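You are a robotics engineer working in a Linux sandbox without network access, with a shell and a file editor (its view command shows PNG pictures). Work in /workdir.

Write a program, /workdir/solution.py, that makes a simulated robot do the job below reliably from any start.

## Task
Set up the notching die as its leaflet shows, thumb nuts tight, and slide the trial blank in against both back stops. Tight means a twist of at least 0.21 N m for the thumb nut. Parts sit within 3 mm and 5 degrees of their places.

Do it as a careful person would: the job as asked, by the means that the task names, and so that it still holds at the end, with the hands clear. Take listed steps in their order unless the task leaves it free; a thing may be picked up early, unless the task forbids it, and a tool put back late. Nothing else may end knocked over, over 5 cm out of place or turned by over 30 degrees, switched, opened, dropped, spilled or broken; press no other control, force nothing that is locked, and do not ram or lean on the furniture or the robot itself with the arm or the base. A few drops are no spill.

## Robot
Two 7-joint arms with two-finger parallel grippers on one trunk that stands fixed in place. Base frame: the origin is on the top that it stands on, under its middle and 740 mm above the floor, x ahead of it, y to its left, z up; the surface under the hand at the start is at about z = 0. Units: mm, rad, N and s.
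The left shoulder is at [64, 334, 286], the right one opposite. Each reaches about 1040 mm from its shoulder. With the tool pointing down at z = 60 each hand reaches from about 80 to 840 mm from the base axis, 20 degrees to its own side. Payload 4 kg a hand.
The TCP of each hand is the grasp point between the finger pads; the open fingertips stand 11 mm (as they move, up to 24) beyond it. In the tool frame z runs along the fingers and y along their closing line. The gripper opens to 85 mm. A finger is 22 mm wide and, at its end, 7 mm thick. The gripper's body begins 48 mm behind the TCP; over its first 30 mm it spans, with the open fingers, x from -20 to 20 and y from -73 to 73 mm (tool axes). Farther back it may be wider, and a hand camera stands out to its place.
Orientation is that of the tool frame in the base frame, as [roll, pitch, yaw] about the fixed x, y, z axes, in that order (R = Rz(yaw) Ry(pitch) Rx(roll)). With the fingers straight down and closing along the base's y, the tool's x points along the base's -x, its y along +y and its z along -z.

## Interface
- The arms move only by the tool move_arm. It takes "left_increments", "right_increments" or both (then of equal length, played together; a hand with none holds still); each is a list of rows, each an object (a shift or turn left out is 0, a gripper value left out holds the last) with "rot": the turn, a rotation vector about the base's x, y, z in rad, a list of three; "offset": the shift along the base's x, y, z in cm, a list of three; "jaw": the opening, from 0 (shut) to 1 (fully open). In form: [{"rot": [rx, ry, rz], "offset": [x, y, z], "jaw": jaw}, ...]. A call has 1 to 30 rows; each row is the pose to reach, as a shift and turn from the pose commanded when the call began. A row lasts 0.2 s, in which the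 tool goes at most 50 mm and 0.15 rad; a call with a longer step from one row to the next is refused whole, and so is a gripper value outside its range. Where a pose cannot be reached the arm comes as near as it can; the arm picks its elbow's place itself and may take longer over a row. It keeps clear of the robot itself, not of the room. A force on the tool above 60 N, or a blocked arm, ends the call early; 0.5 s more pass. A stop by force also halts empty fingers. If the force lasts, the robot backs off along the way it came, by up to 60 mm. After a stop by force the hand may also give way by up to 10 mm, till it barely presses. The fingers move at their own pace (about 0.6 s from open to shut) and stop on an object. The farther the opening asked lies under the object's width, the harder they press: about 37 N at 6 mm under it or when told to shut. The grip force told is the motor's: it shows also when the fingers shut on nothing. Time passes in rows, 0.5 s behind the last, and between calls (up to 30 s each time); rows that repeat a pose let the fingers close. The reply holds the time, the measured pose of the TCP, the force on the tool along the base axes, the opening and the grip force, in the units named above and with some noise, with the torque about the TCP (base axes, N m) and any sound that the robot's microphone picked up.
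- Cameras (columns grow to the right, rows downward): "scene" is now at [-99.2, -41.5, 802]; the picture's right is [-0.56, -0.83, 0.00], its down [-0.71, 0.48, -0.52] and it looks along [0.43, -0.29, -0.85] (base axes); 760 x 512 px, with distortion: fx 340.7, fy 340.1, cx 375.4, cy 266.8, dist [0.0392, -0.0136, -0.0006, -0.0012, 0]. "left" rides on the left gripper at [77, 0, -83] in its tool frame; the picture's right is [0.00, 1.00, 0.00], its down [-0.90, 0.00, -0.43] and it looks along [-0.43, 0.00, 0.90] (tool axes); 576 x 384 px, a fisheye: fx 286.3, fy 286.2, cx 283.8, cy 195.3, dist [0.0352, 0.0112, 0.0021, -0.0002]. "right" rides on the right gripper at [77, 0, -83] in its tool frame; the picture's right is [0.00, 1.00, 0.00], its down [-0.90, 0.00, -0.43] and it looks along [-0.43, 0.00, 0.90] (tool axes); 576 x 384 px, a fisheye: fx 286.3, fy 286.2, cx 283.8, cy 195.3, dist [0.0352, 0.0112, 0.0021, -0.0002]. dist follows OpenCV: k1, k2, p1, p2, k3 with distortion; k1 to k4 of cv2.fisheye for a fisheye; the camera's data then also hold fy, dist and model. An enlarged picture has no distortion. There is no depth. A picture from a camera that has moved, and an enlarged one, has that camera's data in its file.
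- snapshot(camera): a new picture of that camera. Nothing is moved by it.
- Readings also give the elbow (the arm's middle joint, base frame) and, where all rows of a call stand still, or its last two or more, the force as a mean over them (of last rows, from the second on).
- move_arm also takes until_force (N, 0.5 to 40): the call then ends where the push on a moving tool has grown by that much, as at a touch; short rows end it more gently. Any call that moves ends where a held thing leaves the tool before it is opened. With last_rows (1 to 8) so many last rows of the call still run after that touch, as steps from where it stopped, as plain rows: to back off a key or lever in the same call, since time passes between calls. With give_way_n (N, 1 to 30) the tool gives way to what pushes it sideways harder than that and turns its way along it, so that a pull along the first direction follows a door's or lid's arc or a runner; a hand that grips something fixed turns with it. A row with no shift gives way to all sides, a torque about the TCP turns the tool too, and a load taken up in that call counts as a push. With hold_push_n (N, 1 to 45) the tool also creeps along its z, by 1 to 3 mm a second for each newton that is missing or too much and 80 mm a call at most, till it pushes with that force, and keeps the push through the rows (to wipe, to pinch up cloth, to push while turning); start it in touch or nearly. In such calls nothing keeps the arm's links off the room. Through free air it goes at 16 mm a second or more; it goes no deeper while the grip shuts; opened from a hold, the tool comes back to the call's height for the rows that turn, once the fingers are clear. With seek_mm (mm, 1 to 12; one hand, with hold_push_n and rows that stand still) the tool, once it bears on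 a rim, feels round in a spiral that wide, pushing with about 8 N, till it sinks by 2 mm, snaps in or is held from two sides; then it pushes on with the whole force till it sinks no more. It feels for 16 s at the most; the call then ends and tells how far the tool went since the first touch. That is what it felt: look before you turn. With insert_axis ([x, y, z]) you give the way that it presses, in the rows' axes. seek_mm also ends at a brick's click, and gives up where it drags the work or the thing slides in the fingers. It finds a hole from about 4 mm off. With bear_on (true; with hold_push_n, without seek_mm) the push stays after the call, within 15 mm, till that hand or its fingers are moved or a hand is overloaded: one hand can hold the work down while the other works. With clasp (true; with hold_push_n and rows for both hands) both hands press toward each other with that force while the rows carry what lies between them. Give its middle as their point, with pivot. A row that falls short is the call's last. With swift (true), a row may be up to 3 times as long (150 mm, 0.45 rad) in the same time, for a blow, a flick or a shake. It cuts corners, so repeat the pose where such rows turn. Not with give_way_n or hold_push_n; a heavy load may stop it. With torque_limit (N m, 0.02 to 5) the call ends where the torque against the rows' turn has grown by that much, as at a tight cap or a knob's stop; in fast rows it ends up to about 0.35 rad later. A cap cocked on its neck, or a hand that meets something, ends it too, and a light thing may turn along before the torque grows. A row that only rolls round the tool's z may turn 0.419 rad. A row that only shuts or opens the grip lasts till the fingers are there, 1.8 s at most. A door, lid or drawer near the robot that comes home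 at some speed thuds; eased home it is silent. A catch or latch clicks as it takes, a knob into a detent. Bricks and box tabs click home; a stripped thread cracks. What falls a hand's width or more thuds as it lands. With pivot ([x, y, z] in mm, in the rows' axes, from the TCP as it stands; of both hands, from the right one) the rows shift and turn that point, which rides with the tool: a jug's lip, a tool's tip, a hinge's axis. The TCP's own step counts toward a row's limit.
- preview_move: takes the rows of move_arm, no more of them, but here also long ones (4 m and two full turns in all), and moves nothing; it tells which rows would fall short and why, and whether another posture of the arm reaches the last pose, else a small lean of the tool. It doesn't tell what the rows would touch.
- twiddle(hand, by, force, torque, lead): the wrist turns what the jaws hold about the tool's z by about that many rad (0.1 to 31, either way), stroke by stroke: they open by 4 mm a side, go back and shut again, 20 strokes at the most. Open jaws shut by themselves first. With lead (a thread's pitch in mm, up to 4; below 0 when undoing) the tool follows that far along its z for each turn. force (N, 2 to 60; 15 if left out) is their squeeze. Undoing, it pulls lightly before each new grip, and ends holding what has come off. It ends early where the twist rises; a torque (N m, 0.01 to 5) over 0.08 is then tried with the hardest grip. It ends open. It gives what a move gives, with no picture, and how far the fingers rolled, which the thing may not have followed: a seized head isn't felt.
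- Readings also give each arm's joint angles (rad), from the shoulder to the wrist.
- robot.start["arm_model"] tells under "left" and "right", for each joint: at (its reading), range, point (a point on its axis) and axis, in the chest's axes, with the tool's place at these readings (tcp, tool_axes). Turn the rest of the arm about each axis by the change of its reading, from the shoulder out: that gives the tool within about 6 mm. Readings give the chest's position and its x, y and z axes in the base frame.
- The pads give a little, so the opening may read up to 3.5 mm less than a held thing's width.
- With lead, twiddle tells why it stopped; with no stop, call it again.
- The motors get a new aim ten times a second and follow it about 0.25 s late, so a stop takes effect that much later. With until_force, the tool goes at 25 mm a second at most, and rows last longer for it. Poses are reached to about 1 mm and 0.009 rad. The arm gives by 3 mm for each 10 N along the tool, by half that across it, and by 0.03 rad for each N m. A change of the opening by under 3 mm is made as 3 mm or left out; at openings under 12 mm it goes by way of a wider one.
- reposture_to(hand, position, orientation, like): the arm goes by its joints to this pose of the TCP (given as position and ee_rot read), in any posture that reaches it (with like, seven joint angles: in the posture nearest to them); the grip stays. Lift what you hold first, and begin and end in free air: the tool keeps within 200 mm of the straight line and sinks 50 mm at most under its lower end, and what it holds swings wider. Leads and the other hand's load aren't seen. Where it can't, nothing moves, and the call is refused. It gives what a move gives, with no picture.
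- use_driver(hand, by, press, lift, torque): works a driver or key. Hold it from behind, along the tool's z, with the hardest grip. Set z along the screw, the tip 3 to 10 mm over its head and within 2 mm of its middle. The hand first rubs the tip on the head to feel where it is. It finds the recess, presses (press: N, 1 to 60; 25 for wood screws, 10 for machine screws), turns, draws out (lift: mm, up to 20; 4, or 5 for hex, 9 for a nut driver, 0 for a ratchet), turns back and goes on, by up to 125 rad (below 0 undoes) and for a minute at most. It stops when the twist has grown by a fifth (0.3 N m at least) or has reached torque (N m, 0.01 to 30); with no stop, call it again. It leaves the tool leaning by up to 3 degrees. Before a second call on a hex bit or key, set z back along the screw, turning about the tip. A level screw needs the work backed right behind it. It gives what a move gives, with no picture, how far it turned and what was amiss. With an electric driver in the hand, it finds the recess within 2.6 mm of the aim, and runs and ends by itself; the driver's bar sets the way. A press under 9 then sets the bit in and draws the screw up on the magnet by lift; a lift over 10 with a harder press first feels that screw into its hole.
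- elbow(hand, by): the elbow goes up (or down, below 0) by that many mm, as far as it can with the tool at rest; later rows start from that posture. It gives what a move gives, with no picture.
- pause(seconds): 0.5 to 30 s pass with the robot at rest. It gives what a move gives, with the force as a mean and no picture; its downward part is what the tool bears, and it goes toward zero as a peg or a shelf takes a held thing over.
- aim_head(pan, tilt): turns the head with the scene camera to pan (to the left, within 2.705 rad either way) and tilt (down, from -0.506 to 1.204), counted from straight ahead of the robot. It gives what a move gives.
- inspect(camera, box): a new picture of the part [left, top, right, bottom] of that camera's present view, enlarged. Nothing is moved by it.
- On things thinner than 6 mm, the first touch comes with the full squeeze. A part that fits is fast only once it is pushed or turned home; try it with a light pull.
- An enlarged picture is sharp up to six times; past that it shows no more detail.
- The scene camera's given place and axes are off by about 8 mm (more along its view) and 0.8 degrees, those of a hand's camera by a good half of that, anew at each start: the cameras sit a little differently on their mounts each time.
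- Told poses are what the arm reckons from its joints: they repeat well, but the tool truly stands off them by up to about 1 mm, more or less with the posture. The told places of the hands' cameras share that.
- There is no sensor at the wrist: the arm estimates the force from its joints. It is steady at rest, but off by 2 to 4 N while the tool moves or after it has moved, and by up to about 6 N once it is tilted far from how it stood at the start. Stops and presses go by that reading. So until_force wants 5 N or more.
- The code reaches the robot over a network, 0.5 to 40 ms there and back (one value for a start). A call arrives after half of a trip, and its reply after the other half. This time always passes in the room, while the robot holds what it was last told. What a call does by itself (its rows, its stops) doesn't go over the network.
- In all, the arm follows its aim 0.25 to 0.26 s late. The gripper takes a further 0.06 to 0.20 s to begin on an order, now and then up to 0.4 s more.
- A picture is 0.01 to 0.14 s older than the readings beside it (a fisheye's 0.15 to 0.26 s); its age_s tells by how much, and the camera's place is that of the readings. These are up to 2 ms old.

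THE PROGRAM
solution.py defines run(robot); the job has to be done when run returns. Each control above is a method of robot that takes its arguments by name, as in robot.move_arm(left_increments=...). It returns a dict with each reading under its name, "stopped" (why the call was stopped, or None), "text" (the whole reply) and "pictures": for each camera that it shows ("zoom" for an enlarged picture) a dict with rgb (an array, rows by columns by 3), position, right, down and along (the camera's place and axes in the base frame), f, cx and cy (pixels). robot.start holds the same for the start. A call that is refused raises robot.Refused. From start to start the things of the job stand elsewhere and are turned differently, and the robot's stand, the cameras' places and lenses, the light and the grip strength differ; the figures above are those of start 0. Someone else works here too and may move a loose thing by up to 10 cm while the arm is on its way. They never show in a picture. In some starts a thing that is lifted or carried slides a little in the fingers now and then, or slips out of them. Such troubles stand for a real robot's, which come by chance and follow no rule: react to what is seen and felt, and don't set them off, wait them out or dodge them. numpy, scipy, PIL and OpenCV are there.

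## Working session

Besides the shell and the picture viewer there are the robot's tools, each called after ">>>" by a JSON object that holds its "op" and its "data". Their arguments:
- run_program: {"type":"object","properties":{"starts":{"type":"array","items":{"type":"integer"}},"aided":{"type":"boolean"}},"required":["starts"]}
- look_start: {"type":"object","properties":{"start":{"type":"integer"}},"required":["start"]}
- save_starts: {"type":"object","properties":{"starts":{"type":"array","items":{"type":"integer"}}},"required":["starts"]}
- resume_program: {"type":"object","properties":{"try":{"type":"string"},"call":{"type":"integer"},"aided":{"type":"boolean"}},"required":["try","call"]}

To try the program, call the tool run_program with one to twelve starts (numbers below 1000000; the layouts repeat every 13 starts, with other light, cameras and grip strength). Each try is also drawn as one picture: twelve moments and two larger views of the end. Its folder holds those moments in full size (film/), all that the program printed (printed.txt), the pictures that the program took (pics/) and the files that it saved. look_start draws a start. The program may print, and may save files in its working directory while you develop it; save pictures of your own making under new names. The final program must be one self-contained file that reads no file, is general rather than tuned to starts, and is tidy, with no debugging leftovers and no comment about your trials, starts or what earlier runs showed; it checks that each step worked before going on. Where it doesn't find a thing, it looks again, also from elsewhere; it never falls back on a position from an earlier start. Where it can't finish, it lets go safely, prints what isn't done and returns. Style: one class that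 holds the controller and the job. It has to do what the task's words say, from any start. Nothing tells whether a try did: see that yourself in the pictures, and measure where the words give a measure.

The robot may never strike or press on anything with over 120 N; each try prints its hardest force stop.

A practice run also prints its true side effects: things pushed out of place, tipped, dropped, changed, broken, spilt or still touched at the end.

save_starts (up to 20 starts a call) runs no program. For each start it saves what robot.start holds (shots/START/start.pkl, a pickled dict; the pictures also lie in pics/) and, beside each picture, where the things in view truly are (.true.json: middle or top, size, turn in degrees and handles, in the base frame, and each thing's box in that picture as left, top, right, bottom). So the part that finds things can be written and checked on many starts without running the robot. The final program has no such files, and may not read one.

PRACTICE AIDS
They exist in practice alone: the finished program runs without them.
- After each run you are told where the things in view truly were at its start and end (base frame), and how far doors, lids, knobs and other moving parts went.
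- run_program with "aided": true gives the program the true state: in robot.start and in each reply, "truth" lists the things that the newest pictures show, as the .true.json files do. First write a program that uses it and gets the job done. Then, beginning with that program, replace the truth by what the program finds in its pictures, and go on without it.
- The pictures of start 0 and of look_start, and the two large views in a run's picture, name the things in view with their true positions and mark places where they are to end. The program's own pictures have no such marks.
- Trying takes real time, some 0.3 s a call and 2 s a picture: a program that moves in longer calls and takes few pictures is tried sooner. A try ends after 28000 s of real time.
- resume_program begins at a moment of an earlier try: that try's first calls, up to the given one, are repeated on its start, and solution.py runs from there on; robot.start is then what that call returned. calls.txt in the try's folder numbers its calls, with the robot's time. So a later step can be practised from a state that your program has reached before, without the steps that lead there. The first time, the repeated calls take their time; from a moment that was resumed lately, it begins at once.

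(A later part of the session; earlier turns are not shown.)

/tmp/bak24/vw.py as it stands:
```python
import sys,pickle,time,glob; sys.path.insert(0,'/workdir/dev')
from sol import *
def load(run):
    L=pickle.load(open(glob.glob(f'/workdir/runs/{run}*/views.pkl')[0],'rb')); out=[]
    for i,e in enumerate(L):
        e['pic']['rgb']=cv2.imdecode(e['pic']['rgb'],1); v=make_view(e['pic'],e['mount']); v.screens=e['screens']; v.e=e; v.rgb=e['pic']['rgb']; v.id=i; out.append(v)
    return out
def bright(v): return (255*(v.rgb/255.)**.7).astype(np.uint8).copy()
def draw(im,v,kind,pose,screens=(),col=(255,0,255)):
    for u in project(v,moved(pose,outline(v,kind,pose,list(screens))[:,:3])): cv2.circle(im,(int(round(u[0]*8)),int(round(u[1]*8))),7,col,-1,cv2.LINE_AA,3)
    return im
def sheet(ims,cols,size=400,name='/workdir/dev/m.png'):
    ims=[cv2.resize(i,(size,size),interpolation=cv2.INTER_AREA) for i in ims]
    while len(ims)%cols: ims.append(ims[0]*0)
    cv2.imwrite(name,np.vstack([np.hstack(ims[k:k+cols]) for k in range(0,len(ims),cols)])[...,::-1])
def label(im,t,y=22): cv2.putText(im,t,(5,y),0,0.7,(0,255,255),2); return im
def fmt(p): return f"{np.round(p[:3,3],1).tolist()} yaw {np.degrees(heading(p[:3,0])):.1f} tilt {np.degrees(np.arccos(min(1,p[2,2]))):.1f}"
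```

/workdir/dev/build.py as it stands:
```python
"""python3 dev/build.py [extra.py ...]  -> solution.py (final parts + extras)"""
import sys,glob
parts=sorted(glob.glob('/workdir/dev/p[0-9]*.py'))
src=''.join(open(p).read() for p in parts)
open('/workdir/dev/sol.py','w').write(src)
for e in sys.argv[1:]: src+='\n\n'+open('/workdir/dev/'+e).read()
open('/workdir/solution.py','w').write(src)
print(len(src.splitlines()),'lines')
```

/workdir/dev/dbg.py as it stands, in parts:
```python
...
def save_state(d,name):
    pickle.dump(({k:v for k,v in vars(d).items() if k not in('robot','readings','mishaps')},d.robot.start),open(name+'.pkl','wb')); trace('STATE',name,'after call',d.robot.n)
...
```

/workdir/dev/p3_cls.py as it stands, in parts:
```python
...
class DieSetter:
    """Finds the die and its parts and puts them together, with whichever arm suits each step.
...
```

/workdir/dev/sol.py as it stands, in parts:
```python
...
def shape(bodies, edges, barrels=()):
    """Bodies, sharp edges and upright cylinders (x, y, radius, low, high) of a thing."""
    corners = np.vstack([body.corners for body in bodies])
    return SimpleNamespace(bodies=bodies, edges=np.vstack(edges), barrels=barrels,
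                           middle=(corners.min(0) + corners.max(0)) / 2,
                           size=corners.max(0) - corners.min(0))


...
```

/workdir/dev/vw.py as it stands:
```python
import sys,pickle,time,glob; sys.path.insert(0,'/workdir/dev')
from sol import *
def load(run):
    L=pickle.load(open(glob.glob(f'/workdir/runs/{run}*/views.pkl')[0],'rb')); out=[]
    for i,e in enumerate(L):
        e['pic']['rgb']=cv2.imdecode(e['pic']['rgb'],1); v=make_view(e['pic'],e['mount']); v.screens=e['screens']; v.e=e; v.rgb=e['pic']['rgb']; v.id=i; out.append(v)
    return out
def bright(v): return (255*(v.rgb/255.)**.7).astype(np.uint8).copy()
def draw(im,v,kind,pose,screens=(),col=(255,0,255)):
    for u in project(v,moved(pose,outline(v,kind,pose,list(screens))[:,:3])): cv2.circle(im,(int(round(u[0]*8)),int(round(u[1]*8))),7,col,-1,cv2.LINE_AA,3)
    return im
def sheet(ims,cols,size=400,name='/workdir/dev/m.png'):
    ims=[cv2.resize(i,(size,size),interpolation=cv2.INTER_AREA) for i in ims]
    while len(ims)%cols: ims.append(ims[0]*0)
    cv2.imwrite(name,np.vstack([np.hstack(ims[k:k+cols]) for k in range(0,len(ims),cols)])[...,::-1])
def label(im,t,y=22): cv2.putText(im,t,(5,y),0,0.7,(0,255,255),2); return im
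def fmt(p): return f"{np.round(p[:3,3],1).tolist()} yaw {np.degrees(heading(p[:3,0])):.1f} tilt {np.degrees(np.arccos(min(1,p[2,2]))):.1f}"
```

>>> {"op": "run_program", "data": {"starts": [269,270,271,272,273,274,275,276,277,278]}}

```text
start 269: the program ran to its end; ended at 1662 s after 665 calls; force stops 0; side effects: none; picture: runs/046_start269/film.png
truly, at the start (base frame, mm): die insert middle [175.0, 347.0, 7.0], turned 125.0 degrees; die insert middle [130.0, 503.0, 7.0], turned 115.0 degrees; die insert middle [124.0, 151.0, 7.0], turned 97.0 degrees; die insert middle [208.0, -248.0, 7.0], turned 133.0 degrees; back stop middle [192.0, -91.0, 15.0], turned -151.0 degrees; side gauge middle [551.0, 563.0, 4.0], turned 162.0 degrees; stripper bar middle [453.0, 443.0, 5.0], turned 15.0 degrees; back stop middle [410.0, -262.0, 15.0], turned 51.0 degrees; side gauge middle [489.0, 174.0, 4.0], turned 10.0 degrees; stripper bar middle [434.0, -103.0, 5.0], turned 14.0 degrees; trial blank middle [327.0, 454.0, 40.0], turned -100.0 degrees; thumb nut middle [153.0, 31.0, 8.0], turned -158.0 degrees; thumb nut middle [304.0, -58.0, 8.0], turned 88.0 degrees; blank stand middle [342.0, 452.0, 20.0], turned -100.0 degrees; die leaflet middle [630.0, 170.0, 133.0], turned -90.0 degrees; stop holder middle [291.0, -165.0, 9.0], turned -90.0 degrees
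truly, at the end (base frame, mm): die insert middle [274.0, 75.0, 57.0], turned -90.0 degrees; die insert middle [388.0, 265.0, 57.0], turned 90.0 degrees; die insert middle [274.0, 265.0, 57.0], turned 90.0 degrees; back stop middle [399.0, 210.0, 66.0], turned -8.0 degrees; side gauge middle [331.0, 63.0, 68.0], turned 90.0 degrees; stripper bar middle [331.0, 74.0, 77.0], turned -90.0 degrees; back stop middle [399.0, 131.0, 66.0], turned 106.0 degrees; side gauge middle [331.0, 277.0, 68.0], turned -90.0 degrees; stripper bar middle [331.0, 267.0, 77.0], turned 90.0 degrees; trial blank middle [332.0, 170.0, 65.0], turned -90.0 degrees; thumb nut middle [331.0, 277.0, 89.0], turned -167.0 degrees; thumb nut middle [331.0, 64.0, 89.0], turned 169.0 degrees; folded work shirt middle [250.0, -602.0, 29.0], turned -89.0 degrees; clamp nut middle [236.0, 685.0, 9.0], turned 90.0 degrees; clamp nut middle [236.0, 625.0, 9.0], turned 90.0 degrees; folded work shirt middle [257.0, -599.0, 9.0], turned -91.0 degrees
Trying again, since the gauge slipped.
Trying again, since the stripper slipped.
A nut is down; the twist read 0.39 N m.
A nut is down; the twist read 0.40 N m.
The die is set up and the blank is in.

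start 270: the program ran to its end; ended at 1557 s after 638 calls; force stops 0; side effects: none; picture: runs/046_start270/film.png
truly, at the start (base frame, mm): die insert middle [149.0, 246.0, 7.0], turned 168.0 degrees; die insert middle [501.0, 522.0, 7.0], turned 51.0 degrees; die insert middle [410.0, -168.0, 7.0], turned -114.0 degrees; die insert middle [258.0, -13.0, 7.0], turned 88.0 degrees; back stop middle [201.0, -87.0, 15.0], turned -92.0 degrees; side gauge middle [583.0, 485.0, 4.0], turned -158.0 degrees; stripper bar middle [253.0, 394.0, 5.0], turned 115.0 degrees; back stop middle [268.0, -283.0, 15.0], turned -63.0 degrees; side gauge middle [441.0, -38.0, 4.0], turned -18.0 degrees; stripper bar middle [535.0, -144.0, 5.0], turned 14.0 degrees; trial blank middle [415.0, 406.0, 40.0], turned -90.0 degrees; thumb nut middle [114.0, 58.0, 8.0], turned -82.0 degrees; thumb nut middle [373.0, -105.0, 8.0], turned 108.0 degrees; blank stand middle [430.0, 406.0, 20.0], turned -90.0 degrees; stop holder middle [291.0, -165.0, 9.0], turned -90.0 degrees; die leaflet middle [626.0, 158.0, 133.0], turned -89.0 degrees
truly, at the end (base frame, mm): die insert middle [274.0, 75.0, 57.0], turned -90.0 degrees; die insert middle [388.0, 75.0, 57.0], turned -90.0 degrees; die insert middle [274.0, 265.0, 57.0], turned 90.0 degrees; die insert middle [388.0, 265.0, 57.0], turned 90.0 degrees; back stop middle [399.0, 131.0, 66.0], turned 28.0 degrees; side gauge middle [331.0, 276.0, 68.0], turned -90.0 degrees; stripper bar middle [331.0, 74.0, 77.0], turned -90.0 degrees; back stop middle [399.0, 211.0, 66.0], turned 54.0 degrees; side gauge middle [331.0, 63.0, 68.0], turned 90.0 degrees; stripper bar middle [331.0, 266.0, 77.0], turned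 90.0 degrees; trial blank middle [332.0, 170.0, 65.0], turned -90.0 degrees; thumb nut middle [331.0, 277.0, 89.0], turned -119.0 degrees; thumb nut middle [331.0, 64.0, 89.0], turned -169.0 degrees; folded work shirt middle [250.0, -602.0, 29.0], turned -89.0 degrees; clamp nut middle [236.0, 685.0, 9.0], turned 90.0 degrees; clamp nut middle [236.0, 625.0, 9.0], turned 90.0 degrees
A nut is down; the twist read 0.36 N m.
A nut is down; the twist read 0.39 N m.
Trying again, since the left arm finds no free way.
The die is set up and the blank is in.

start 271: the program ran to its end; ended at 4178 s after 1131 calls; force stops 0; side effects: none; picture: runs/046_start271/film.png
truly, at the start (base frame, mm): die insert middle [460.0, -266.0, 7.0], turned 138.0 degrees; die insert middle [232.0, -48.0, 7.0], turned -6.0 degrees; die insert middle [216.0, -355.0, 7.0], turned -134.0 degrees; die insert middle [195.0, -646.0, 7.0], turned 43.0 degrees; back stop middle [225.0, -777.0, 20.0], turned -59.0 degrees; side gauge middle [599.0, -141.0, 4.0], turned 54.0 degrees; stripper bar middle [362.0, -141.0, 5.0], turned -3.0 degrees; back stop middle [317.0, -873.0, 15.0], turned 104.0 degrees; side gauge middle [421.0, -814.0, 4.0], turned 6.0 degrees; stripper bar middle [449.0, -475.0, 5.0], turned 17.0 degrees; trial blank middle [223.0, -192.0, 40.0], turned -126.0 degrees; thumb nut middle [357.0, -707.0, 8.0], turned 104.0 degrees; thumb nut middle [421.0, -600.0, 8.0], turned 101.0 degrees; stop holder middle [237.0, -796.0, 9.0], turned -59.0 degrees; hairpin strap middle [439.0, 55.0, 6.0], turned -90.0 degrees; hairpin strap middle [371.0, 55.0, 6.0], turned -90.0 degrees
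truly, at the end (base frame, mm): die insert middle [274.0, -525.0, 57.0], turned -90.0 degrees; die insert middle [274.0, -335.0, 57.0], turned 90.0 degrees; die insert middle [288.0, -416.0, 7.0], turned -150.0 degrees; die insert middle [389.0, -525.0, 57.0], turned -90.0 degrees; back stop middle [225.0, -777.0, 20.0], turned -59.0 degrees; side gauge middle [599.0, -141.0, 4.0], turned 54.0 degrees; stripper bar middle [362.0, -141.0, 5.0], turned -3.0 degrees; back stop middle [317.0, -873.0, 15.0], turned 104.0 degrees; side gauge middle [421.0, -814.0, 4.0], turned 6.0 degrees; stripper bar middle [449.0, -475.0, 5.0], turned 17.0 degrees; trial blank middle [223.0, -192.0, 40.0], turned -126.0 degrees; thumb nut middle [357.0, -707.0, 8.0], turned 104.0 degrees; thumb nut middle [421.0, -600.0, 8.0], turned 101.0 degrees; piercing die middle [256.0, 595.0, 15.0], turned -90.0 degrees; stop holder middle [237.0, -796.0, 9.0], turned -59.0 degrees
Trying again, since the insert cannot be reached.
Trying again, since the insert cannot be reached.
Trying again, since the insert cannot be reached.
Trying again, since the insert cannot be reached.
Trying again, since the insert cannot be reached.
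Trying again, since the insert cannot be reached.
Trying again, since the insert cannot be reached.
Trying again, since the insert cannot be reached.
Trying again, since the insert cannot be reached.
Stopped, since the insert cannot be reached. Not done: setting the inserts, setting the stops, setting the gauges, setting the strippers, setting the nuts, tightening the nuts, sliding the blank in.

start 272: the program ran to its end; ended at 1696 s after 671 calls; force stops 0; side effects: none; picture: runs/046_start272/film.png
truly, at the start (base frame, mm): die insert middle [214.0, 189.0, 7.0], turned -19.0 degrees; die insert middle [119.0, 228.0, 7.0], turned -177.0 degrees; die insert middle [212.0, 71.0, 7.0], turned 111.0 degrees; die insert middle [265.0, -255.0, 7.0], turned 18.0 degrees; back stop middle [172.0, -141.0, 20.0], turned -107.0 degrees; side gauge middle [469.0, 462.0, 4.0], turned -143.0 degrees; stripper bar middle [327.0, 412.0, 5.0], turned -13.0 degrees; back stop middle [447.0, -199.0, 15.0], turned 41.0 degrees; side gauge middle [378.0, -246.0, 4.0], turned 171.0 degrees; stripper bar middle [303.0, -47.0, 5.0], turned 90.0 degrees; trial blank middle [202.0, 452.0, 40.0], turned -77.0 degrees; thumb nut middle [432.0, -48.0, 8.0], turned -137.0 degrees; thumb nut middle [407.0, -135.0, 8.0], turned 166.0 degrees; die leaflet middle [621.0, 97.0, 133.0], turned -90.0 degrees; stop holder middle [166.0, -162.0, 9.0], turned -107.0 degrees; blank stand middle [217.0, 456.0, 20.0], turned -77.0 degrees
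truly, at the end (base frame, mm): die insert middle [274.0, 265.0, 57.0], turned 90.0 degrees; die insert middle [274.0, 75.0, 57.0], turned -90.0 degrees; die insert middle [388.0, 265.0, 57.0], turned 91.0 degrees; die insert middle [388.0, 75.0, 57.0], turned -90.0 degrees; back stop middle [399.0, 210.0, 66.0], turned 159.0 degrees; side gauge middle [331.0, 63.0, 68.0], turned 90.0 degrees; stripper bar middle [331.0, 74.0, 77.0], turned -90.0 degrees; back stop middle [399.0, 131.0, 66.0], turned -143.0 degrees; side gauge middle [331.0, 277.0, 68.0], turned -90.0 degrees; stripper bar middle [331.0, 266.0, 77.0], turned 90.0 degrees; trial blank middle [332.0, 170.0, 65.0], turned -90.0 degrees; thumb nut middle [331.0, 277.0, 89.0], turned -126.0 degrees; thumb nut middle [331.0, 64.0, 89.0], turned 117.0 degrees; folded work shirt middle [250.0, -602.0, 29.0], turned -89.0 degrees; clamp nut middle [236.0, 685.0, 9.0], turned 90.0 degrees; clamp nut middle [236.0, 625.0, 9.0], turned 90.0 degrees
Trying again, since the stripper slipped.
A nut is down; the twist read 0.49 N m.
A nut is down; the twist read 0.54 N m.
The die is set up and the blank is in.

start 273: the program ran to its end; ended at 1488 s after 623 calls; force stops 0; side effects: none; picture: runs/046_start273/film.png
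truly, at the start (base frame, mm): die insert middle [57.0, -241.0, 7.0], turned -126.0 degrees; die insert middle [145.0, -406.0, 7.0], turned 179.0 degrees; die insert middle [198.0, -974.0, 7.0], turned 176.0 degrees; die insert middle [437.0, -870.0, 7.0], turned -43.0 degrees; back stop middle [285.0, -801.0, 15.0], turned 131.0 degrees; side gauge middle [554.0, -100.0, 4.0], turned 147.0 degrees; stripper bar middle [520.0, -261.0, 5.0], turned -90.0 degrees; back stop middle [467.0, -963.0, 15.0], turned -61.0 degrees; side gauge middle [160.0, -742.0, 4.0], turned -83.0 degrees; stripper bar middle [351.0, -764.0, 5.0], turned 0.0 degrees; trial blank middle [322.0, -246.0, 40.0], turned -115.0 degrees; thumb nut middle [169.0, -623.0, 8.0], turned 99.0 degrees; thumb nut middle [452.0, -697.0, 8.0], turned -48.0 degrees; hairpin strap middle [439.0, -45.0, 6.0], turned -90.0 degrees; hairpin strap middle [371.0, -45.0, 6.0], turned -90.0 degrees; clamp washer middle [301.0, -18.0, 15.0], turned -90.0 degrees
truly, at the end (base frame, mm): die insert middle [274.0, -435.0, 57.0], turned 90.0 degrees; die insert middle [388.0, -435.0, 57.0], turned 90.0 degrees; die insert middle [388.0, -625.0, 57.0], turned -90.0 degrees; die insert middle [274.0, -625.0, 57.0], turned -90.0 degrees; back stop middle [399.0, -490.0, 66.0], turned -169.0 degrees; side gauge middle [331.0, -423.0, 68.0], turned 90.0 degrees; stripper bar middle [331.0, -627.0, 77.0], turned -90.0 degrees; back stop middle [399.0, -570.0, 66.0], turned 180.0 degrees; side gauge middle [331.0, -637.0, 68.0], turned 90.0 degrees; stripper bar middle [331.0, -434.0, 77.0], turned 90.0 degrees; trial blank middle [332.0, -531.0, 65.0], turned 90.0 degrees; thumb nut middle [331.0, -636.0, 89.0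], turned -40.0 degrees; thumb nut middle [331.0, -423.0, 89.0], turned 55.0 degrees; piercing die middle [256.0, 495.0, 15.0], turned -90.0 degrees
A nut is down; the twist read 0.50 N m.
A nut is down; the twist read 0.57 N m.
The die is set up and the blank is in.

start 274: the program ran to its end; ended at 1453 s after 584 calls; force stops 0; side effects: none; picture: runs/046_start274/film.png
truly, at the start (base frame, mm): die insert middle [159.0, 205.0, 7.0], turned -98.0 degrees; die insert middle [292.0, 548.0, 7.0], turned 17.0 degrees; die insert middle [442.0, -167.0, 7.0], turned 43.0 degrees; die insert middle [430.0, 4.0, 7.0], turned 39.0 degrees; back stop middle [173.0, -43.0, 15.0], turned 85.0 degrees; side gauge middle [565.0, 535.0, 4.0], turned 167.0 degrees; stripper bar middle [423.0, 421.0, 5.0], turned 32.0 degrees; back stop middle [149.0, -210.0, 15.0], turned -100.0 degrees; side gauge middle [89.0, -142.0, 4.0], turned 74.0 degrees; stripper bar middle [182.0, 56.0, 5.0], turned 25.0 degrees; trial blank middle [253.0, 426.0, 40.0], turned -98.0 degrees; thumb nut middle [329.0, -45.0, 8.0], turned 106.0 degrees; thumb nut middle [276.0, -72.0, 8.0], turned 81.0 degrees; hairpin strap middle [439.0, 655.0, 6.0], turned -90.0 degrees; hairpin strap middle [371.0, 655.0, 6.0], turned -90.0 degrees; die leaflet middle [603.0, 150.0, 133.0], turned -87.0 degrees
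truly, at the end (base frame, mm): die insert middle [274.0, 75.0, 57.0], turned -90.0 degrees; die insert middle [388.0, 75.0, 57.0], turned -90.0 degrees; die insert middle [274.0, 266.0, 57.0], turned 90.0 degrees; die insert middle [388.0, 265.0, 57.0], turned 90.0 degrees; back stop middle [399.0, 130.0, 66.0], turned 171.0 degrees; side gauge middle [331.0, 63.0, 68.0], turned 90.0 degrees; stripper bar middle [331.0, 267.0, 77.0], turned 90.0 degrees; back stop middle [399.0, 210.0, 66.0], turned 166.0 degrees; side gauge middle [331.0, 276.0, 68.0], turned 90.0 degrees; stripper bar middle [331.0, 73.0, 77.0], turned -90.0 degrees; trial blank middle [332.0, 170.0, 65.0], turned -90.0 degrees; thumb nut middle [331.0, 64.0, 89.0], turned -148.0 degrees; thumb nut middle [331.0, 277.0, 89.0], turned 100.0 degrees; folded work shirt middle [250.0, -602.0, 29.0], turned -89.0 degrees; clamp nut middle [236.0, 685.0, 9.0], turned 90.0 degrees; clamp nut middle [236.0, 625.0, 9.0], turned 90.0 degrees
A nut is down; the twist read 0.45 N m.
A nut is down; the twist read 0.44 N m.
Trying again, since the left arm finds no free way.
The die is set up and the blank is in.

start 275: the program ran to its end; ended at 1571 s after 648 calls; force stops 0; side effects: none; picture: runs/046_start275/film.png
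truly, at the start (base frame, mm): die insert middle [120.0, 211.0, 7.0], turned 142.0 degrees; die insert middle [167.0, 393.0, 7.0], turned 81.0 degrees; die insert middle [72.0, -125.0, 7.0], turned -156.0 degrees; die insert middle [149.0, 14.0, 7.0], turned 39.0 degrees; back stop middle [237.0, -31.0, 15.0], turned -13.0 degrees; side gauge middle [622.0, 480.0, 4.0], turned 39.0 degrees; stripper bar middle [474.0, 426.0, 5.0], turned -12.0 degrees; back stop middle [376.0, -252.0, 15.0], turned 27.0 degrees; side gauge middle [459.0, -168.0, 4.0], turned 101.0 degrees; stripper bar middle [362.0, -49.0, 5.0], turned 1.0 degrees; trial blank middle [284.0, 467.0, 40.0], turned -60.0 degrees; thumb nut middle [482.0, -53.0, 8.0], turned -48.0 degrees; thumb nut middle [190.0, -54.0, 8.0], turned 88.0 degrees; die leaflet middle [627.0, 166.0, 133.0], turned -91.0 degrees; stop holder middle [291.0, -165.0, 9.0], turned -90.0 degrees; blank stand middle [297.0, 474.0, 20.0], turned -60.0 degrees
truly, at the end (base frame, mm): die insert middle [274.0, 75.0, 57.0], turned -90.0 degrees; die insert middle [388.0, 265.0, 57.0], turned 90.0 degrees; die insert middle [388.0, 75.0, 57.0], turned -90.0 degrees; die insert middle [274.0, 265.0, 57.0], turned 90.0 degrees; back stop middle [399.0, 210.0, 66.0], turned 105.0 degrees; side gauge middle [331.0, 276.0, 68.0], turned -90.0 degrees; stripper bar middle [331.0, 73.0, 77.0], turned -90.0 degrees; back stop middle [399.0, 130.0, 66.0], turned 146.0 degrees; side gauge middle [331.0, 63.0, 68.0], turned -90.0 degrees; stripper bar middle [331.0, 267.0, 77.0], turned 90.0 degrees; trial blank middle [332.0, 170.0, 65.0], turned -90.0 degrees; thumb nut middle [331.0, 277.0, 89.0], turned 35.0 degrees; thumb nut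 middle [331.0, 63.0, 89.0], turned 106.0 degrees; folded work shirt middle [250.0, -602.0, 29.0], turned -89.0 degrees; clamp nut middle [236.0, 685.0, 9.0], turned 90.0 degrees; clamp nut middle [236.0, 625.0, 9.0], turned 90.0 degrees
A nut is down; the twist read 0.43 N m.
A nut is down; the twist read 0.36 N m.
The die is set up and the blank is in.

start 276: the program ran to its end; ended at 1541 s after 623 calls; force stops 0; side effects: none; picture: runs/046_start276/film.png
truly, at the start (base frame, mm): die insert middle [121.0, -219.0, 7.0], turned -142.0 degrees; die insert middle [152.0, -376.0, 7.0], turned -33.0 degrees; die insert middle [116.0, -483.0, 7.0], turned 138.0 degrees; die insert middle [64.0, -762.0, 7.0], turned 167.0 degrees; back stop middle [282.0, -820.0, 15.0], turned -77.0 degrees; side gauge middle [538.0, -235.0, 4.0], turned 155.0 degrees; stripper bar middle [407.0, -341.0, 5.0], turned 162.0 degrees; back stop middle [283.0, -873.0, 15.0], turned -78.0 degrees; side gauge middle [431.0, -746.0, 4.0], turned -168.0 degrees; stripper bar middle [353.0, -843.0, 5.0], turned -1.0 degrees; trial blank middle [275.0, -300.0, 40.0], turned -75.0 degrees; thumb nut middle [189.0, -742.0, 8.0], turned 58.0 degrees; thumb nut middle [135.0, -825.0, 8.0], turned 120.0 degrees; clamping leaflet middle [547.0, 170.0, 133.0], turned -90.0 degrees; hairpin strap middle [389.0, -95.0, 6.0], turned -90.0 degrees; hairpin strap middle [321.0, -95.0, 6.0], turned -90.0 degrees
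truly, at the end (base frame, mm): die insert middle [338.0, -675.0, 57.0], turned -90.0 degrees; die insert middle [224.0, -675.0, 57.0], turned -90.0 degrees; die insert middle [224.0, -485.0, 57.0], turned 90.0 degrees; die insert middle [338.0, -485.0, 57.0], turned 90.0 degrees; back stop middle [349.0, -620.0, 66.0], turned -169.0 degrees; side gauge middle [281.0, -687.0, 68.0], turned 90.0 degrees; stripper bar middle [282.0, -676.0, 77.0], turned -90.0 degrees; back stop middle [349.0, -540.0, 66.0], turned -140.0 degrees; side gauge middle [281.0, -474.0, 68.0], turned -90.0 degrees; stripper bar middle [281.0, -483.0, 77.0], turned 90.0 degrees; trial blank middle [282.0, -579.0, 65.0], turned -90.0 degrees; thumb nut middle [281.0, -473.0, 89.0], turned 116.0 degrees; thumb nut middle [281.0, -687.0, 89.0], turned -147.0 degrees; piercing die middle [206.0, 445.0, 15.0], turned -90.0 degrees
A nut is down; the twist read 0.27 N m.
A nut is down; the twist read 0.29 N m.
The die is set up and the blank is in.

start 277: the program ran to its end; ended at 2380 s after 846 calls; force stops 0; side effects: none; picture: runs/046_start277/film.png
truly, at the start (base frame, mm): die insert middle [232.0, 566.0, 7.0], turned 68.0 degrees; die insert middle [158.0, 300.0, 7.0], turned 177.0 degrees; die insert middle [199.0, 362.0, 7.0], turned -22.0 degrees; die insert middle [187.0, -96.0, 7.0], turned 82.0 degrees; back stop middle [243.0, 21.0, 15.0], turned -31.0 degrees; side gauge middle [617.0, 503.0, 4.0], turned 170.0 degrees; stripper bar middle [450.0, 360.0, 5.0], turned -146.0 degrees; back stop middle [236.0, -205.0, 15.0], turned 24.0 degrees; side gauge middle [105.0, 40.0, 4.0], turned -179.0 degrees; stripper bar middle [389.0, -93.0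, 5.0], turned -155.0 degrees; trial blank middle [289.0, 446.0, 40.0], turned -101.0 degrees; thumb nut middle [231.0, 123.0, 8.0], turned -6.0 degrees; thumb nut middle [194.0, -6.0, 8.0], turned 37.0 degrees; blank stand middle [303.0, 443.0, 20.0], turned -101.0 degrees; hairpin strap middle [439.0, 655.0, 6.0], turned -90.0 degrees; hairpin strap middle [371.0, 655.0, 6.0], turned -90.0 degrees
truly, at the end (base frame, mm): die insert middle [274.0, 75.0, 57.0], turned -90.0 degrees; die insert middle [388.0, 266.0, 57.0], turned 90.0 degrees; die insert middle [388.0, 75.0, 57.0], turned -90.0 degrees; die insert middle [274.0, 265.0, 57.0], turned 90.0 degrees; back stop middle [399.0, 211.0, 66.0], turned -36.0 degrees; side gauge middle [331.0, 64.0, 68.0], turned 90.0 degrees; stripper bar middle [331.0, 266.0, 77.0], turned 90.0 degrees; back stop middle [399.0, 130.0, 66.0], turned 53.0 degrees; side gauge middle [331.0, 277.0, 68.0], turned -90.0 degrees; stripper bar middle [331.0, 74.0, 77.0], turned -90.0 degrees; trial blank middle [332.0, 170.0, 65.0], turned -90.0 degrees; thumb nut middle [331.0, 277.0, 89.0], turned 37.0 degrees; thumb nut middle [331.0, 64.0, 89.0], turned 65.0 degrees; folded work shirt middle [250.0, -602.0, 29.0], turned -89.0 degrees; clamp nut middle [236.0, 685.0, 9.0], turned 90.0 degrees; clamp nut middle [236.0, 625.0, 9.0], turned 90.0 degrees
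A nut is down; the twist read 0.28 N m.
Trying again, since the nut is not tight.
Trying again, since the nut is not tight.
A nut is down; the twist read 0.29 N m.
The die is set up and the blank is in.

start 278: the program ran to its end; ended at 1536 s after 638 calls; force stops 0; side effects: none; picture: runs/046_start278/film.png
truly, at the start (base frame, mm): die insert middle [214.0, -504.0, 7.0], turned 0.0 degrees; die insert middle [403.0, -148.0, 7.0], turned 4.0 degrees; die insert middle [194.0, -429.0, 7.0], turned -161.0 degrees; die insert middle [186.0, -639.0, 7.0], turned 142.0 degrees; back stop middle [212.0, -742.0, 15.0], turned -39.0 degrees; side gauge middle [636.0, -250.0, 4.0], turned 36.0 degrees; stripper bar middle [197.0, -306.0, 5.0], turned 92.0 degrees; back stop middle [104.0, -900.0, 15.0], turned -130.0 degrees; side gauge middle [461.0, -870.0, 4.0], turned -105.0 degrees; stripper bar middle [73.0, -753.0, 5.0], turned 69.0 degrees; trial blank middle [341.0, -251.0, 40.0], turned -95.0 degrees; thumb nut middle [272.0, -704.0, 8.0], turned 75.0 degrees; thumb nut middle [256.0, -767.0, 8.0], turned 71.0 degrees; hairpin strap middle [439.0, -45.0, 6.0], turned -90.0 degrees; hairpin strap middle [371.0, -45.0, 6.0], turned -90.0 degrees; clamp washer middle [301.0, -72.0, 15.0], turned -90.0 degrees
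truly, at the end (base frame, mm): die insert middle [274.0, -625.0, 57.0], turned -90.0 degrees; die insert middle [388.0, -625.0, 57.0], turned -90.0 degrees; die insert middle [274.0, -435.0, 57.0], turned 90.0 degrees; die insert middle [388.0, -435.0, 57.0], turned 90.0 degrees; back stop middle [399.0, -570.0, 66.0], turned 106.0 degrees; side gauge middle [332.0, -636.0, 68.0], turned -90.0 degrees; stripper bar middle [332.0, -433.0, 77.0], turned 90.0 degrees; back stop middle [399.0, -490.0, 66.0], turned -45.0 degrees; side gauge middle [332.0, -423.0, 68.0], turned -90.0 degrees; stripper bar middle [332.0, -627.0, 77.0], turned -90.0 degrees; trial blank middle [332.0, -529.0, 65.0], turned 90.0 degrees; thumb nut middle [331.0, -636.0, 89.0], turned 61.0 degrees; thumb nut middle [331.0, -423.0, 89.0], turned 87.0 degrees; piercing die middle [256.0, 495.0, 15.0], turned -90.0 degrees
A nut is down; the twist read 0.46 N m.
A nut is down; the twist read 0.40 N m.
The die is set up and the blank is in.
```

```bash
cd /workdir/runs/046_start271; ls; ls pics | wc -l; head -5 calls.txt | cut -c1-250; ls pics | head -8; grep -n "hold_push" calls.txt | cut -c1-200 | head; grep -n "def die_shape\|\"die\":" -A14 /workdir/dev/p1_geo.py | head -40
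```

```text
calls.txt
film
film.png
pics
printed.txt
solution.py
536
1 0.1 s inspect
2 4.5 s reposture_to
3 8.1 s reposture_to
4 9.0 s move_arm
5 11.0 s reposture_to
000_left.json
000_left.png
000_right.json
000_right.png
000_scene.json
000_scene.png
001_zoom.json
001_zoom.png
160:def die_shape():
161-    bodies = [prism(rectangle(-40, 90, -45, 45), 30, SHOE_TOP - 1),
162-              prism(rectangle(-33.5, 84.5, -70, 70), SHOE_TOP, PLATE_TOP),
163-              prism(rectangle(-41, -33, -70, 70), SHOE_TOP, PLATE_TOP - 3)]
164-    edges = [loop(rectangle(-33.5, 84.5, -70, 70), PLATE_TOP - 0.2, 5),
165-             loop([(-85, 45), (-85, 143), (90, 143), (90, -143), (-85, -143), (-85, -45),
166-                   (-40, -45), (-40, 45)], SHOE_TOP - 2, 6)]
167-    barrels = []
168-    for side in (1, -1):
169-        bodies.append(prism(rectangle(-85, 90, 45 * side, 143 * side), 30, SHOE_TOP - 1))
170-        edges.append(rim(STOP_X, STOP_Y * side, 4.65, PLATE_TOP))
171-        for x, radius, tip, top in ((-PIN_X, 4, 2.4, PIN_TOP), (PIN_X, 4, 2.4, PIN_TOP),
172-                                    (0, 3.7, 3, STUD_TOP)):
173-            bodies.append(solid([(*p, z) for r, z in ((radius, SHOE_TOP), (radius, top - 4), (tip, top))
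174-                                 for p in circle(x, PIN_Y * side, r, 8)]))
--
181:    "die": die_shape(),
182-    "insert": slab(bevelled(24, 15, 1, 1), 14, [rim(11.5, 0, 4.75, z, 20) for z in (0.2, 13.8)]
183-                   + [loop(rectangle(-9.3, 2.5, -4.4, 4.4), z, 1.5) for z in (0.2, 13.8)], 2),
184-    "gauge": slab(bevelled(74, 13, 9, 5), 8, [rim(-PIN_X, 0, 4.7, 7.8), rim(0, 0, 5.1, 7.8),
185-                                              rim(PIN_X, 0, 4.7, 7.8)]),
186-    "stripper": slab(bevelled(68, 23, 3, 3), 10, [rim(-PIN_X, 10, 4.6, 9.8, 24), rim(0, 10, 4.8, 9.8, 24),
187-                                                  rim(PIN_X, 10, 4.6, 9.8, 24)]),
188-    "nut": shape([prism(circle(0, 0, 9.7), 0, 5), prism(circle(0, 0, 13.6, 24), 5, 15)],
189-                 [rim(0, 0, 13.6, 15, 48), rim(0, 0, 13.6, 5, 48), rim(0, 0, 9.4, 0.2, 32),
190-                  rim(0, 0, 4.35, 15, 24), rim(0, 0, 4.35, 0, 24)],
191-                 [(0, 0, 13.9, 6, 14), (0, 0, 9.7, 1, 4)]),
192-    "stop": shape([prism(circle(0, 0, 4), 0, SHANK), prism(circle(0, 0, 7), SHANK, 29)],
193-                  [rim(0, 0, 6.6, 28.2, 32), rim(0, 0, 6.6, SHANK + 0.3, 24), rim(0, 0, 3.6, 0.3, 16)],
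194-                  [(0, 0, 4, 1.5, SHANK - 0.5), (0, 0, 7, SHANK + 1.5, 27.5)]),
195-    "blank": shape([prism(rectangle(-60, 60, -92.5, 92.5), 0, 1)],
```

View /workdir/runs/046_start271/film.png

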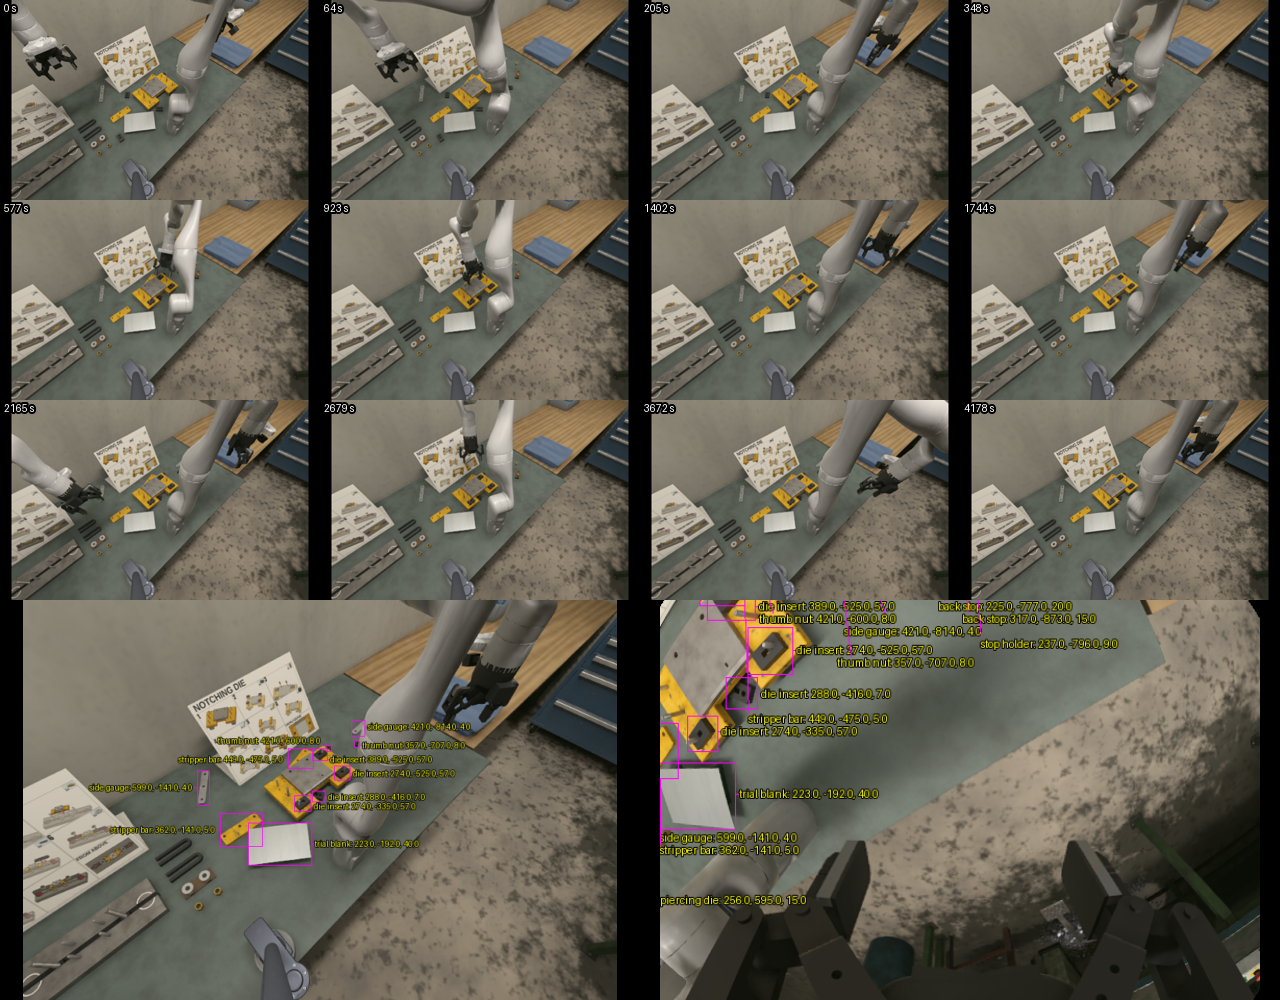

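```bash
cd /workdir/dev; cat > /tmp/n5.py <<'F'
import sys; sys.path.insert(0,'/workdir/dev')
from vw import *
import json
run,px,py=sys.argv[1],float(sys.argv[2]),float(sys.argv[3]); a,b=int(sys.argv[4]),int(sys.argv[5])
ims=[]
for f in sorted(glob.glob(f'/workdir/runs/{run}/pics/*_zoom.png'))[a:b]:
    j=json.load(open(f[:-3]+'json')); rgb=cv2.imread(f)[...,::-1].copy()
    if not ims: print(j)
    R=np.array([j['right'],j['down'],j['along']]); l=R@(np.array([px,py,7])-j['position'])
    if l[2]<10: continue
    fx=j.get('f',j.get('fx')); c=np.array([j['cx'],j['cy']])+fx*l[:2]/l[2]
    if not (20<c[0]<rgb.shape[1]-20 and 20<c[1]<rgb.shape[0]-20): continue
    s=int(fx*95/np.linalg.norm(l)); im=cv2.resize(cv2.getRectSubPix(rgb,(2*s,2*s),tuple(map(float,c))),(200,200))
    im=(255*(im/255.)**.7).astype(np.uint8); ims.append(label(im,f.split('/')[-1][:3]))
sheet(ims[:30],6,200)
F
python3 /tmp/n5.py 046_start271 255 -390 0 60; sed -n 55,175p ../runs/046_start271/calls.txt | awk '{printf "%s:%s:%s ",$1,$2,substr($4,1,3)}'
```

```text
{'position': [-106.8, -50.5, 801.7], 'right': [-0.6878, -0.7259, 0.0], 'down': [-0.6214, 0.5887, -0.517], 'along': [0.3753, -0.3556, -0.856], 'f': 346.6, 'cx': 373.8, 'cy': 265.6, 'age_s': 0.013}
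55:161.4:mov 56:162.7:mov 57:166.3:rep 58:169.5:rep 59:170.4:mov 60:171.6:mov 61:171.6:ins 62:173.1:mov 63:173.1:ins 64:177.4:mov 65:178.4:mov 66:180.3:mov 67:180.3:ins 68:194.6:rep 69:197.7:rep 70:200.7:rep 71:204.0:rep 72:204.9:mov 73:207.8:rep 74:209.2:mov 75:209.2:ins 76:211.2:mov 77:211.2:ins 78:212.1:mov 79:214.0:mov 80:215.1:mov 81:216.8:mov 82:218.2:mov 83:223.3:rep 84:228.2:rep 85:229.1:mov 86:230.2:mov 87:230.2:ins 88:231.7:mov 89:231.7:ins 90:236.0:mov 91:236.9:mov 92:238.8:mov 93:238.9:ins 94:251.6:rep 95:252.5:mov 96:252.5:ins 97:255.2:mov 98:255.2:ins 99:256.1:mov 100:259.9:mov 101:261.5:mov 102:264.4:mov 103:265.7:mov 104:272.1:rep 105:278.2:rep 106:279.2:mov 107:280.3:mov 108:280.3:ins 109:281.8:mov 110:281.8:ins 111:286.1:mov 112:287.1:mov 113:289.0:mov 114:289.0:ins 115:297.6:rep 116:298.5:mov 117:298.5:ins 118:304.8:rep 119:305.7:mov 120:305.7:ins 121:311.0:rep 122:311.9:mov 123:311.9:ins 124:321.2:rep 125:324.7:rep 126:325.6:mov 127:325.6:ins 128:329.9:rep 129:330.8:mov 130:330.8:ins 131:348.4:pau 132:352.6:rep 133:356.6:rep 134:357.5:mov 135:357.5:ins 136:364.9:rep 137:365.8:mov 138:365.8:ins 139:371.2:rep 140:372.2:mov 141:372.2:ins 142:380.0:rep 143:382.3:rep 144:383.2:mov 145:383.2:ins 146:394.2:rep 147:399.8:rep 148:400.7:mov 149:400.7:ins 150:409.0:rep 151:413.7:rep 152:418.4:rep 153:423.1:rep 154:424.0:mov 155:424.0:ins 156:429.1:rep 157:432.1:rep 158:433.1:mov 159:433.1:ins 160:442.2:rep 161:448.0:rep 162:448.9:mov 163:448.9:ins 164:461.7:rep 165:462.6:mov 166:462.6:ins 167:491.3:rep 168:494.2:rep 169:495.1:mov 170:495.1:ins 171:506.4:rep 172:512.2:rep 173:513.1:mov 174:513.1:ins 175:518.7:rep 
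```

View /workdir/dev/m.png

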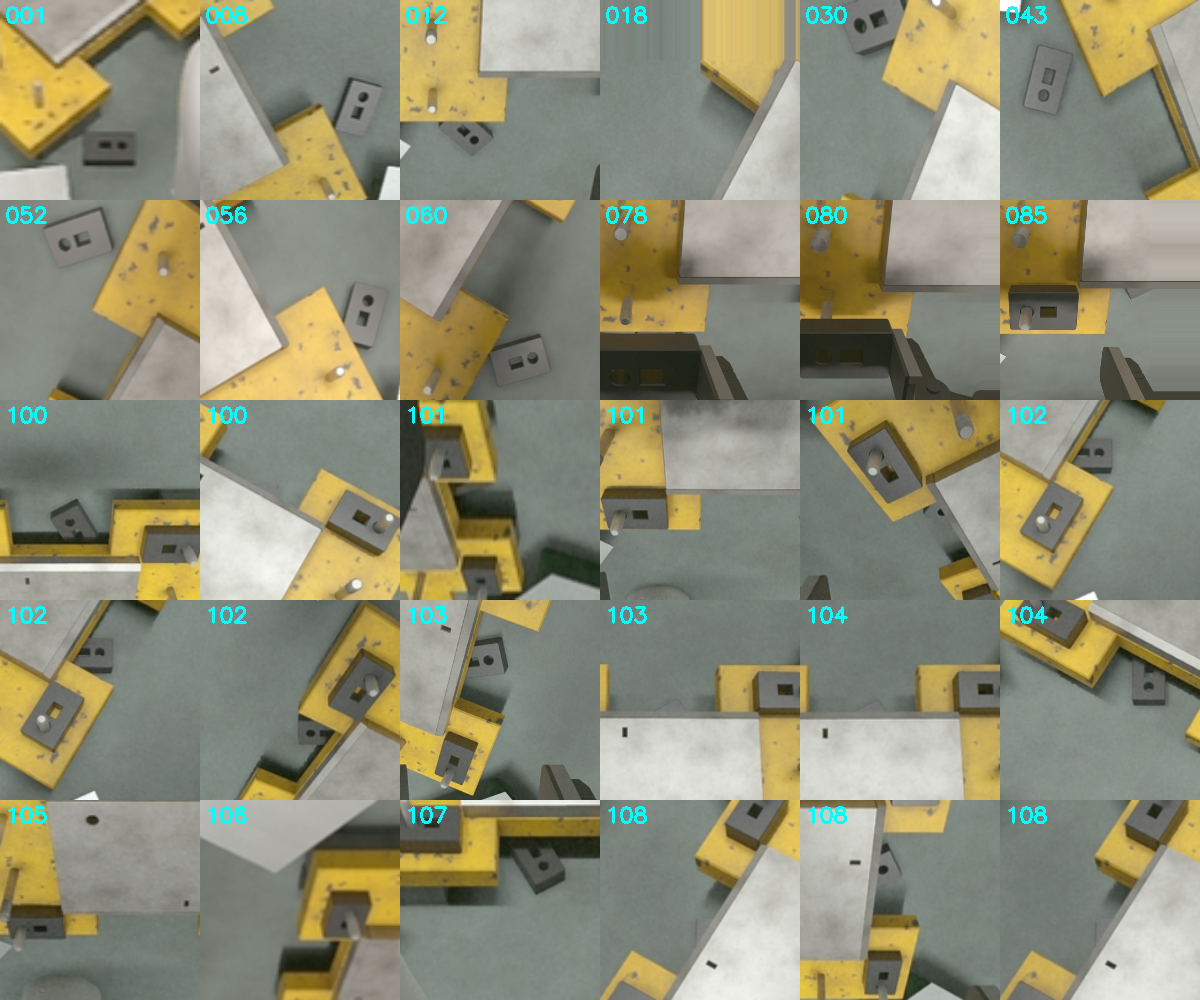

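```bash
cd /workdir/dev; cat > x8.py <<'F'
_bo=DieSetter.bring_out
def bo(self,thing):
    save_state(self,'state_bo'); pickle.dump(dict(self.readings,pictures=None),open('readings_bo.pkl','wb'))
    try: return _bo(self,thing)
    except RuntimeError: raise LookupError('enough')
DieSetter.bring_out=bo
F
python3 build.py dbg.py x8.py; sed -n '/def slides/,/def drag/p' p3_cls.py; sed -n '/^def pressings/,/^HANDING_COST/p' p2c_job.py; sed -n '/^def leeway/,/^def shifts/p' p2_vis.py
```

```text
2546 lines
    def slides(self, thing):
        """Paths on which a thing can slide over free bench, each with its cost, the easiest first."""
        free = (self.free_bench(thing) > 0) | footprint(placed(SHAPES[thing.kind].bodies, thing.pose), 3)
        for pose in self.canopies(thing):
            stands = [body for end in (STAND, STAND @ shift(-2 * STAND[0, 3])) for body in
                      placed(SHAPES["stand"].bodies, pose @ end)]
            free |= footprint(placed(SHAPES["blank"].bodies, pose), 9) & ~footprint(stands, 0)
        room = leeway(thing.kind, thing.pose, free)
        total, previous = sliding(room, thing.pose)
        away = np.linalg.norm(COARSE - thing.pose[:2, 3], axis=2)
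        goals = (np.indices(room.shape) % np.where(away < 60, 2, 4) == 0).all(0) & (away > 9) & (away < 280)
        for goal in sorted(np.flatnonzero(goals & (room > 3)), key=lambda cell: total[cell]):
            way = trail(previous, goal)
            if room.flat[way].min() > -5:
                yield total[goal] / 40, shifts(way, thing.pose)

    def plan_drag(self, thing):
        """The best way to slide a thing, with the fingertips on its top, to where it can be pinched."""
        kind, around, presses, best = thing.kind, {hand: self.surroundings(hand, thing) for hand in HANDS}, [], None
        for (cost, tool, opening), hand in product(pressings(kind, thing.pose), self.mount):
            stations = [(shift(z=20) @ tool @ shift(z=-80), opening, None), (shift(z=12) @ tool, opening, None),
                        (tool, opening, None)]
            way = len(presses) < 40 and self.way(hand, stations, around[hand])
            if way:
                presses.append((cost + way.cost, hand, stations, way.joints))
        presses = sorted(presses, key=lambda press: press[0])[:12]
        for cost, path in self.slides(thing) if presses else ():
            if best and cost + presses[0][0] > best.cost:
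                break
            cost += self.pinching_cost(kind, shift(*path[-1]) @ thing.pose, around)
            for effort, hand, stations, joints in presses:
                total = cost + effort
                if total >= (best.cost if best else np.inf):
                    break
                (hover, opening, _), _, (tool, _, _) = stations
                along = [(shift(*point) @ tool, opening, None) for point in path]
                if self.way(hand, stations + along + [(shift(*path[-1]) @ hover, opening, None)], around[hand]):
                    best = SimpleNamespace(cost=total, hand=hand, joints=joints, tool=tool, opening=opening, path=path)
        return best

    def pinching_cost(self, kind, pose, around):
        """How hard it would be to take a thing if it lay in some pose, and so that it can then be righted."""
        tilts = TILTS[[0, 3, 4]] if pose[2, 2] > 0.7 else TILTS[5:]
        for tilt, hand in product(tilts, self.mount):
            useful = [grasp for grasp in grasps(kind, pose, [tilt]) if grasp[1][2, 2] < -0.5 or not lying(pose)]
            for cost, grip, width in useful[:2]:
                lifted, opening = shift(z=30) @ pose @ grip, int(width + 18)
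                stations = [(tool, opening, cargo(kind, grip)) for tool in (lifted @ shift(z=-85), lifted)]
                way = self.way(hand, stations + [(pose @ grip, opening, None)], around[hand])
                if way:
                    return 2 * cost + 1.5 * way.cost
        return np.inf

    def drag(self, thing, plan):
def pressings(kind, pose):
    """Ways to set the fingertips on top of a resting thing: a cost, the tool's pose and its opening.

    A thing that leans is best pressed where it is lowest, which spares what it leans on.
    """
    size, body, found = SHAPES[kind].size, placed(SHAPES[kind].bodies, pose)[-1], []
    roof, long, frame = body.planes[body.planes[:, 2] > 0.1], size[0] > 60, turn(Z, heading(pose[:3, 0]))
    leaning = int(long and abs(pose[2, 2]) < 0.998)
    shares = list(product((0, 0.15, -0.15, 0.3, -0.3, *(0.42, -0.42) * leaning), (0, 0.25, -0.25)))
    shares = np.array([(0, 0)] if kind in ROUND else shares)
    spots = body.middle[:2] + shares * size[:2] @ frame[:2, :2].T
    tops = (-(spots @ roof[:, :2].T + roof[:, 3]) / roof[:, 2]).min(1)
    costs = abs(shares) @ (3, 2) + leaning * (tops - tops.min())
    for (cost, spot, top), yaw, tilt in product(zip(costs, spots, tops), YAWS, TILTS[[0, 3, 4, 7, 8]] * 0.9):
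        opening = 30 * int(long and abs(np.sin(yaw)) > 0.99)
        tip = shift(-11 * np.sign(tilt), 0, -fingertip(opening))
        tool = shift(*spot, top) @ frame @ turn(Z, yaw) @ turn(Y, tilt) @ DOWN @ tip
        found.append((cost + abs(tilt) + 0.6 * (long and not opening), tool, opening))
    return sorted(found, key=lambda pressing: pressing[0])


# ---------------------------------------------------------------------------- the blank

STAND = shift(15, 0, -STAND_TOP)
HOME = shift(z=PLATE_TOP)
LEAVE_OPENING, HANDING_OPENING = 26, 44
HANDING_COST = 4.0
def leeway(kind, pose, free):
    """How far a thing would be from all that is not free, if it were slid to each cell of the coarse map."""
    cornered = placed(SHAPES[kind].bodies, shift(*COARSE[20, 20] - pose[:2, 3]) @ pose)
    covered = footprint(cornered, 0)[:121:3, :121:3].astype(np.uint8)
    return cv2.erode((distance_to(~free) - distance_to(free))[::3, ::3], covered)


def sliding(room, pose):
    """The least cost of sliding a thing from a pose to each cell of the coarse map, and the cell before each."""
    costs, index, links = 1 + 30 * np.exp(-room.clip(-50, 50) / 5), np.arange(room.size).reshape(room.shape), []
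    for step in ((0, 1), (1, 0), (1, 1), (-1, 1)):
        here, there = (np.roll(index, times * np.array(step), (0, 1))[1:-1, 1:-1].ravel() for times in (0, 1))
        links.append((np.hypot(*step) * (costs.flat[here] + costs.flat[there]) / 2, here, there))
    weights, here, there = map(np.concatenate, zip(*links))
    graph = coo_matrix((weights, (here, there)), (room.size,) * 2)
    start = np.linalg.norm(COARSE - pose[:2, 3], axis=2).argmin()
    return dijkstra(graph, directed=False, indices=start, return_predecessors=True)


def trail(previous, cell):
    """The cells on the way to a cell, from the first step on."""
    found = []
    while previous[cell] >= 0:
        found, cell = [cell] + found, previous[cell]
    return found


def shifts(way, pose):
```

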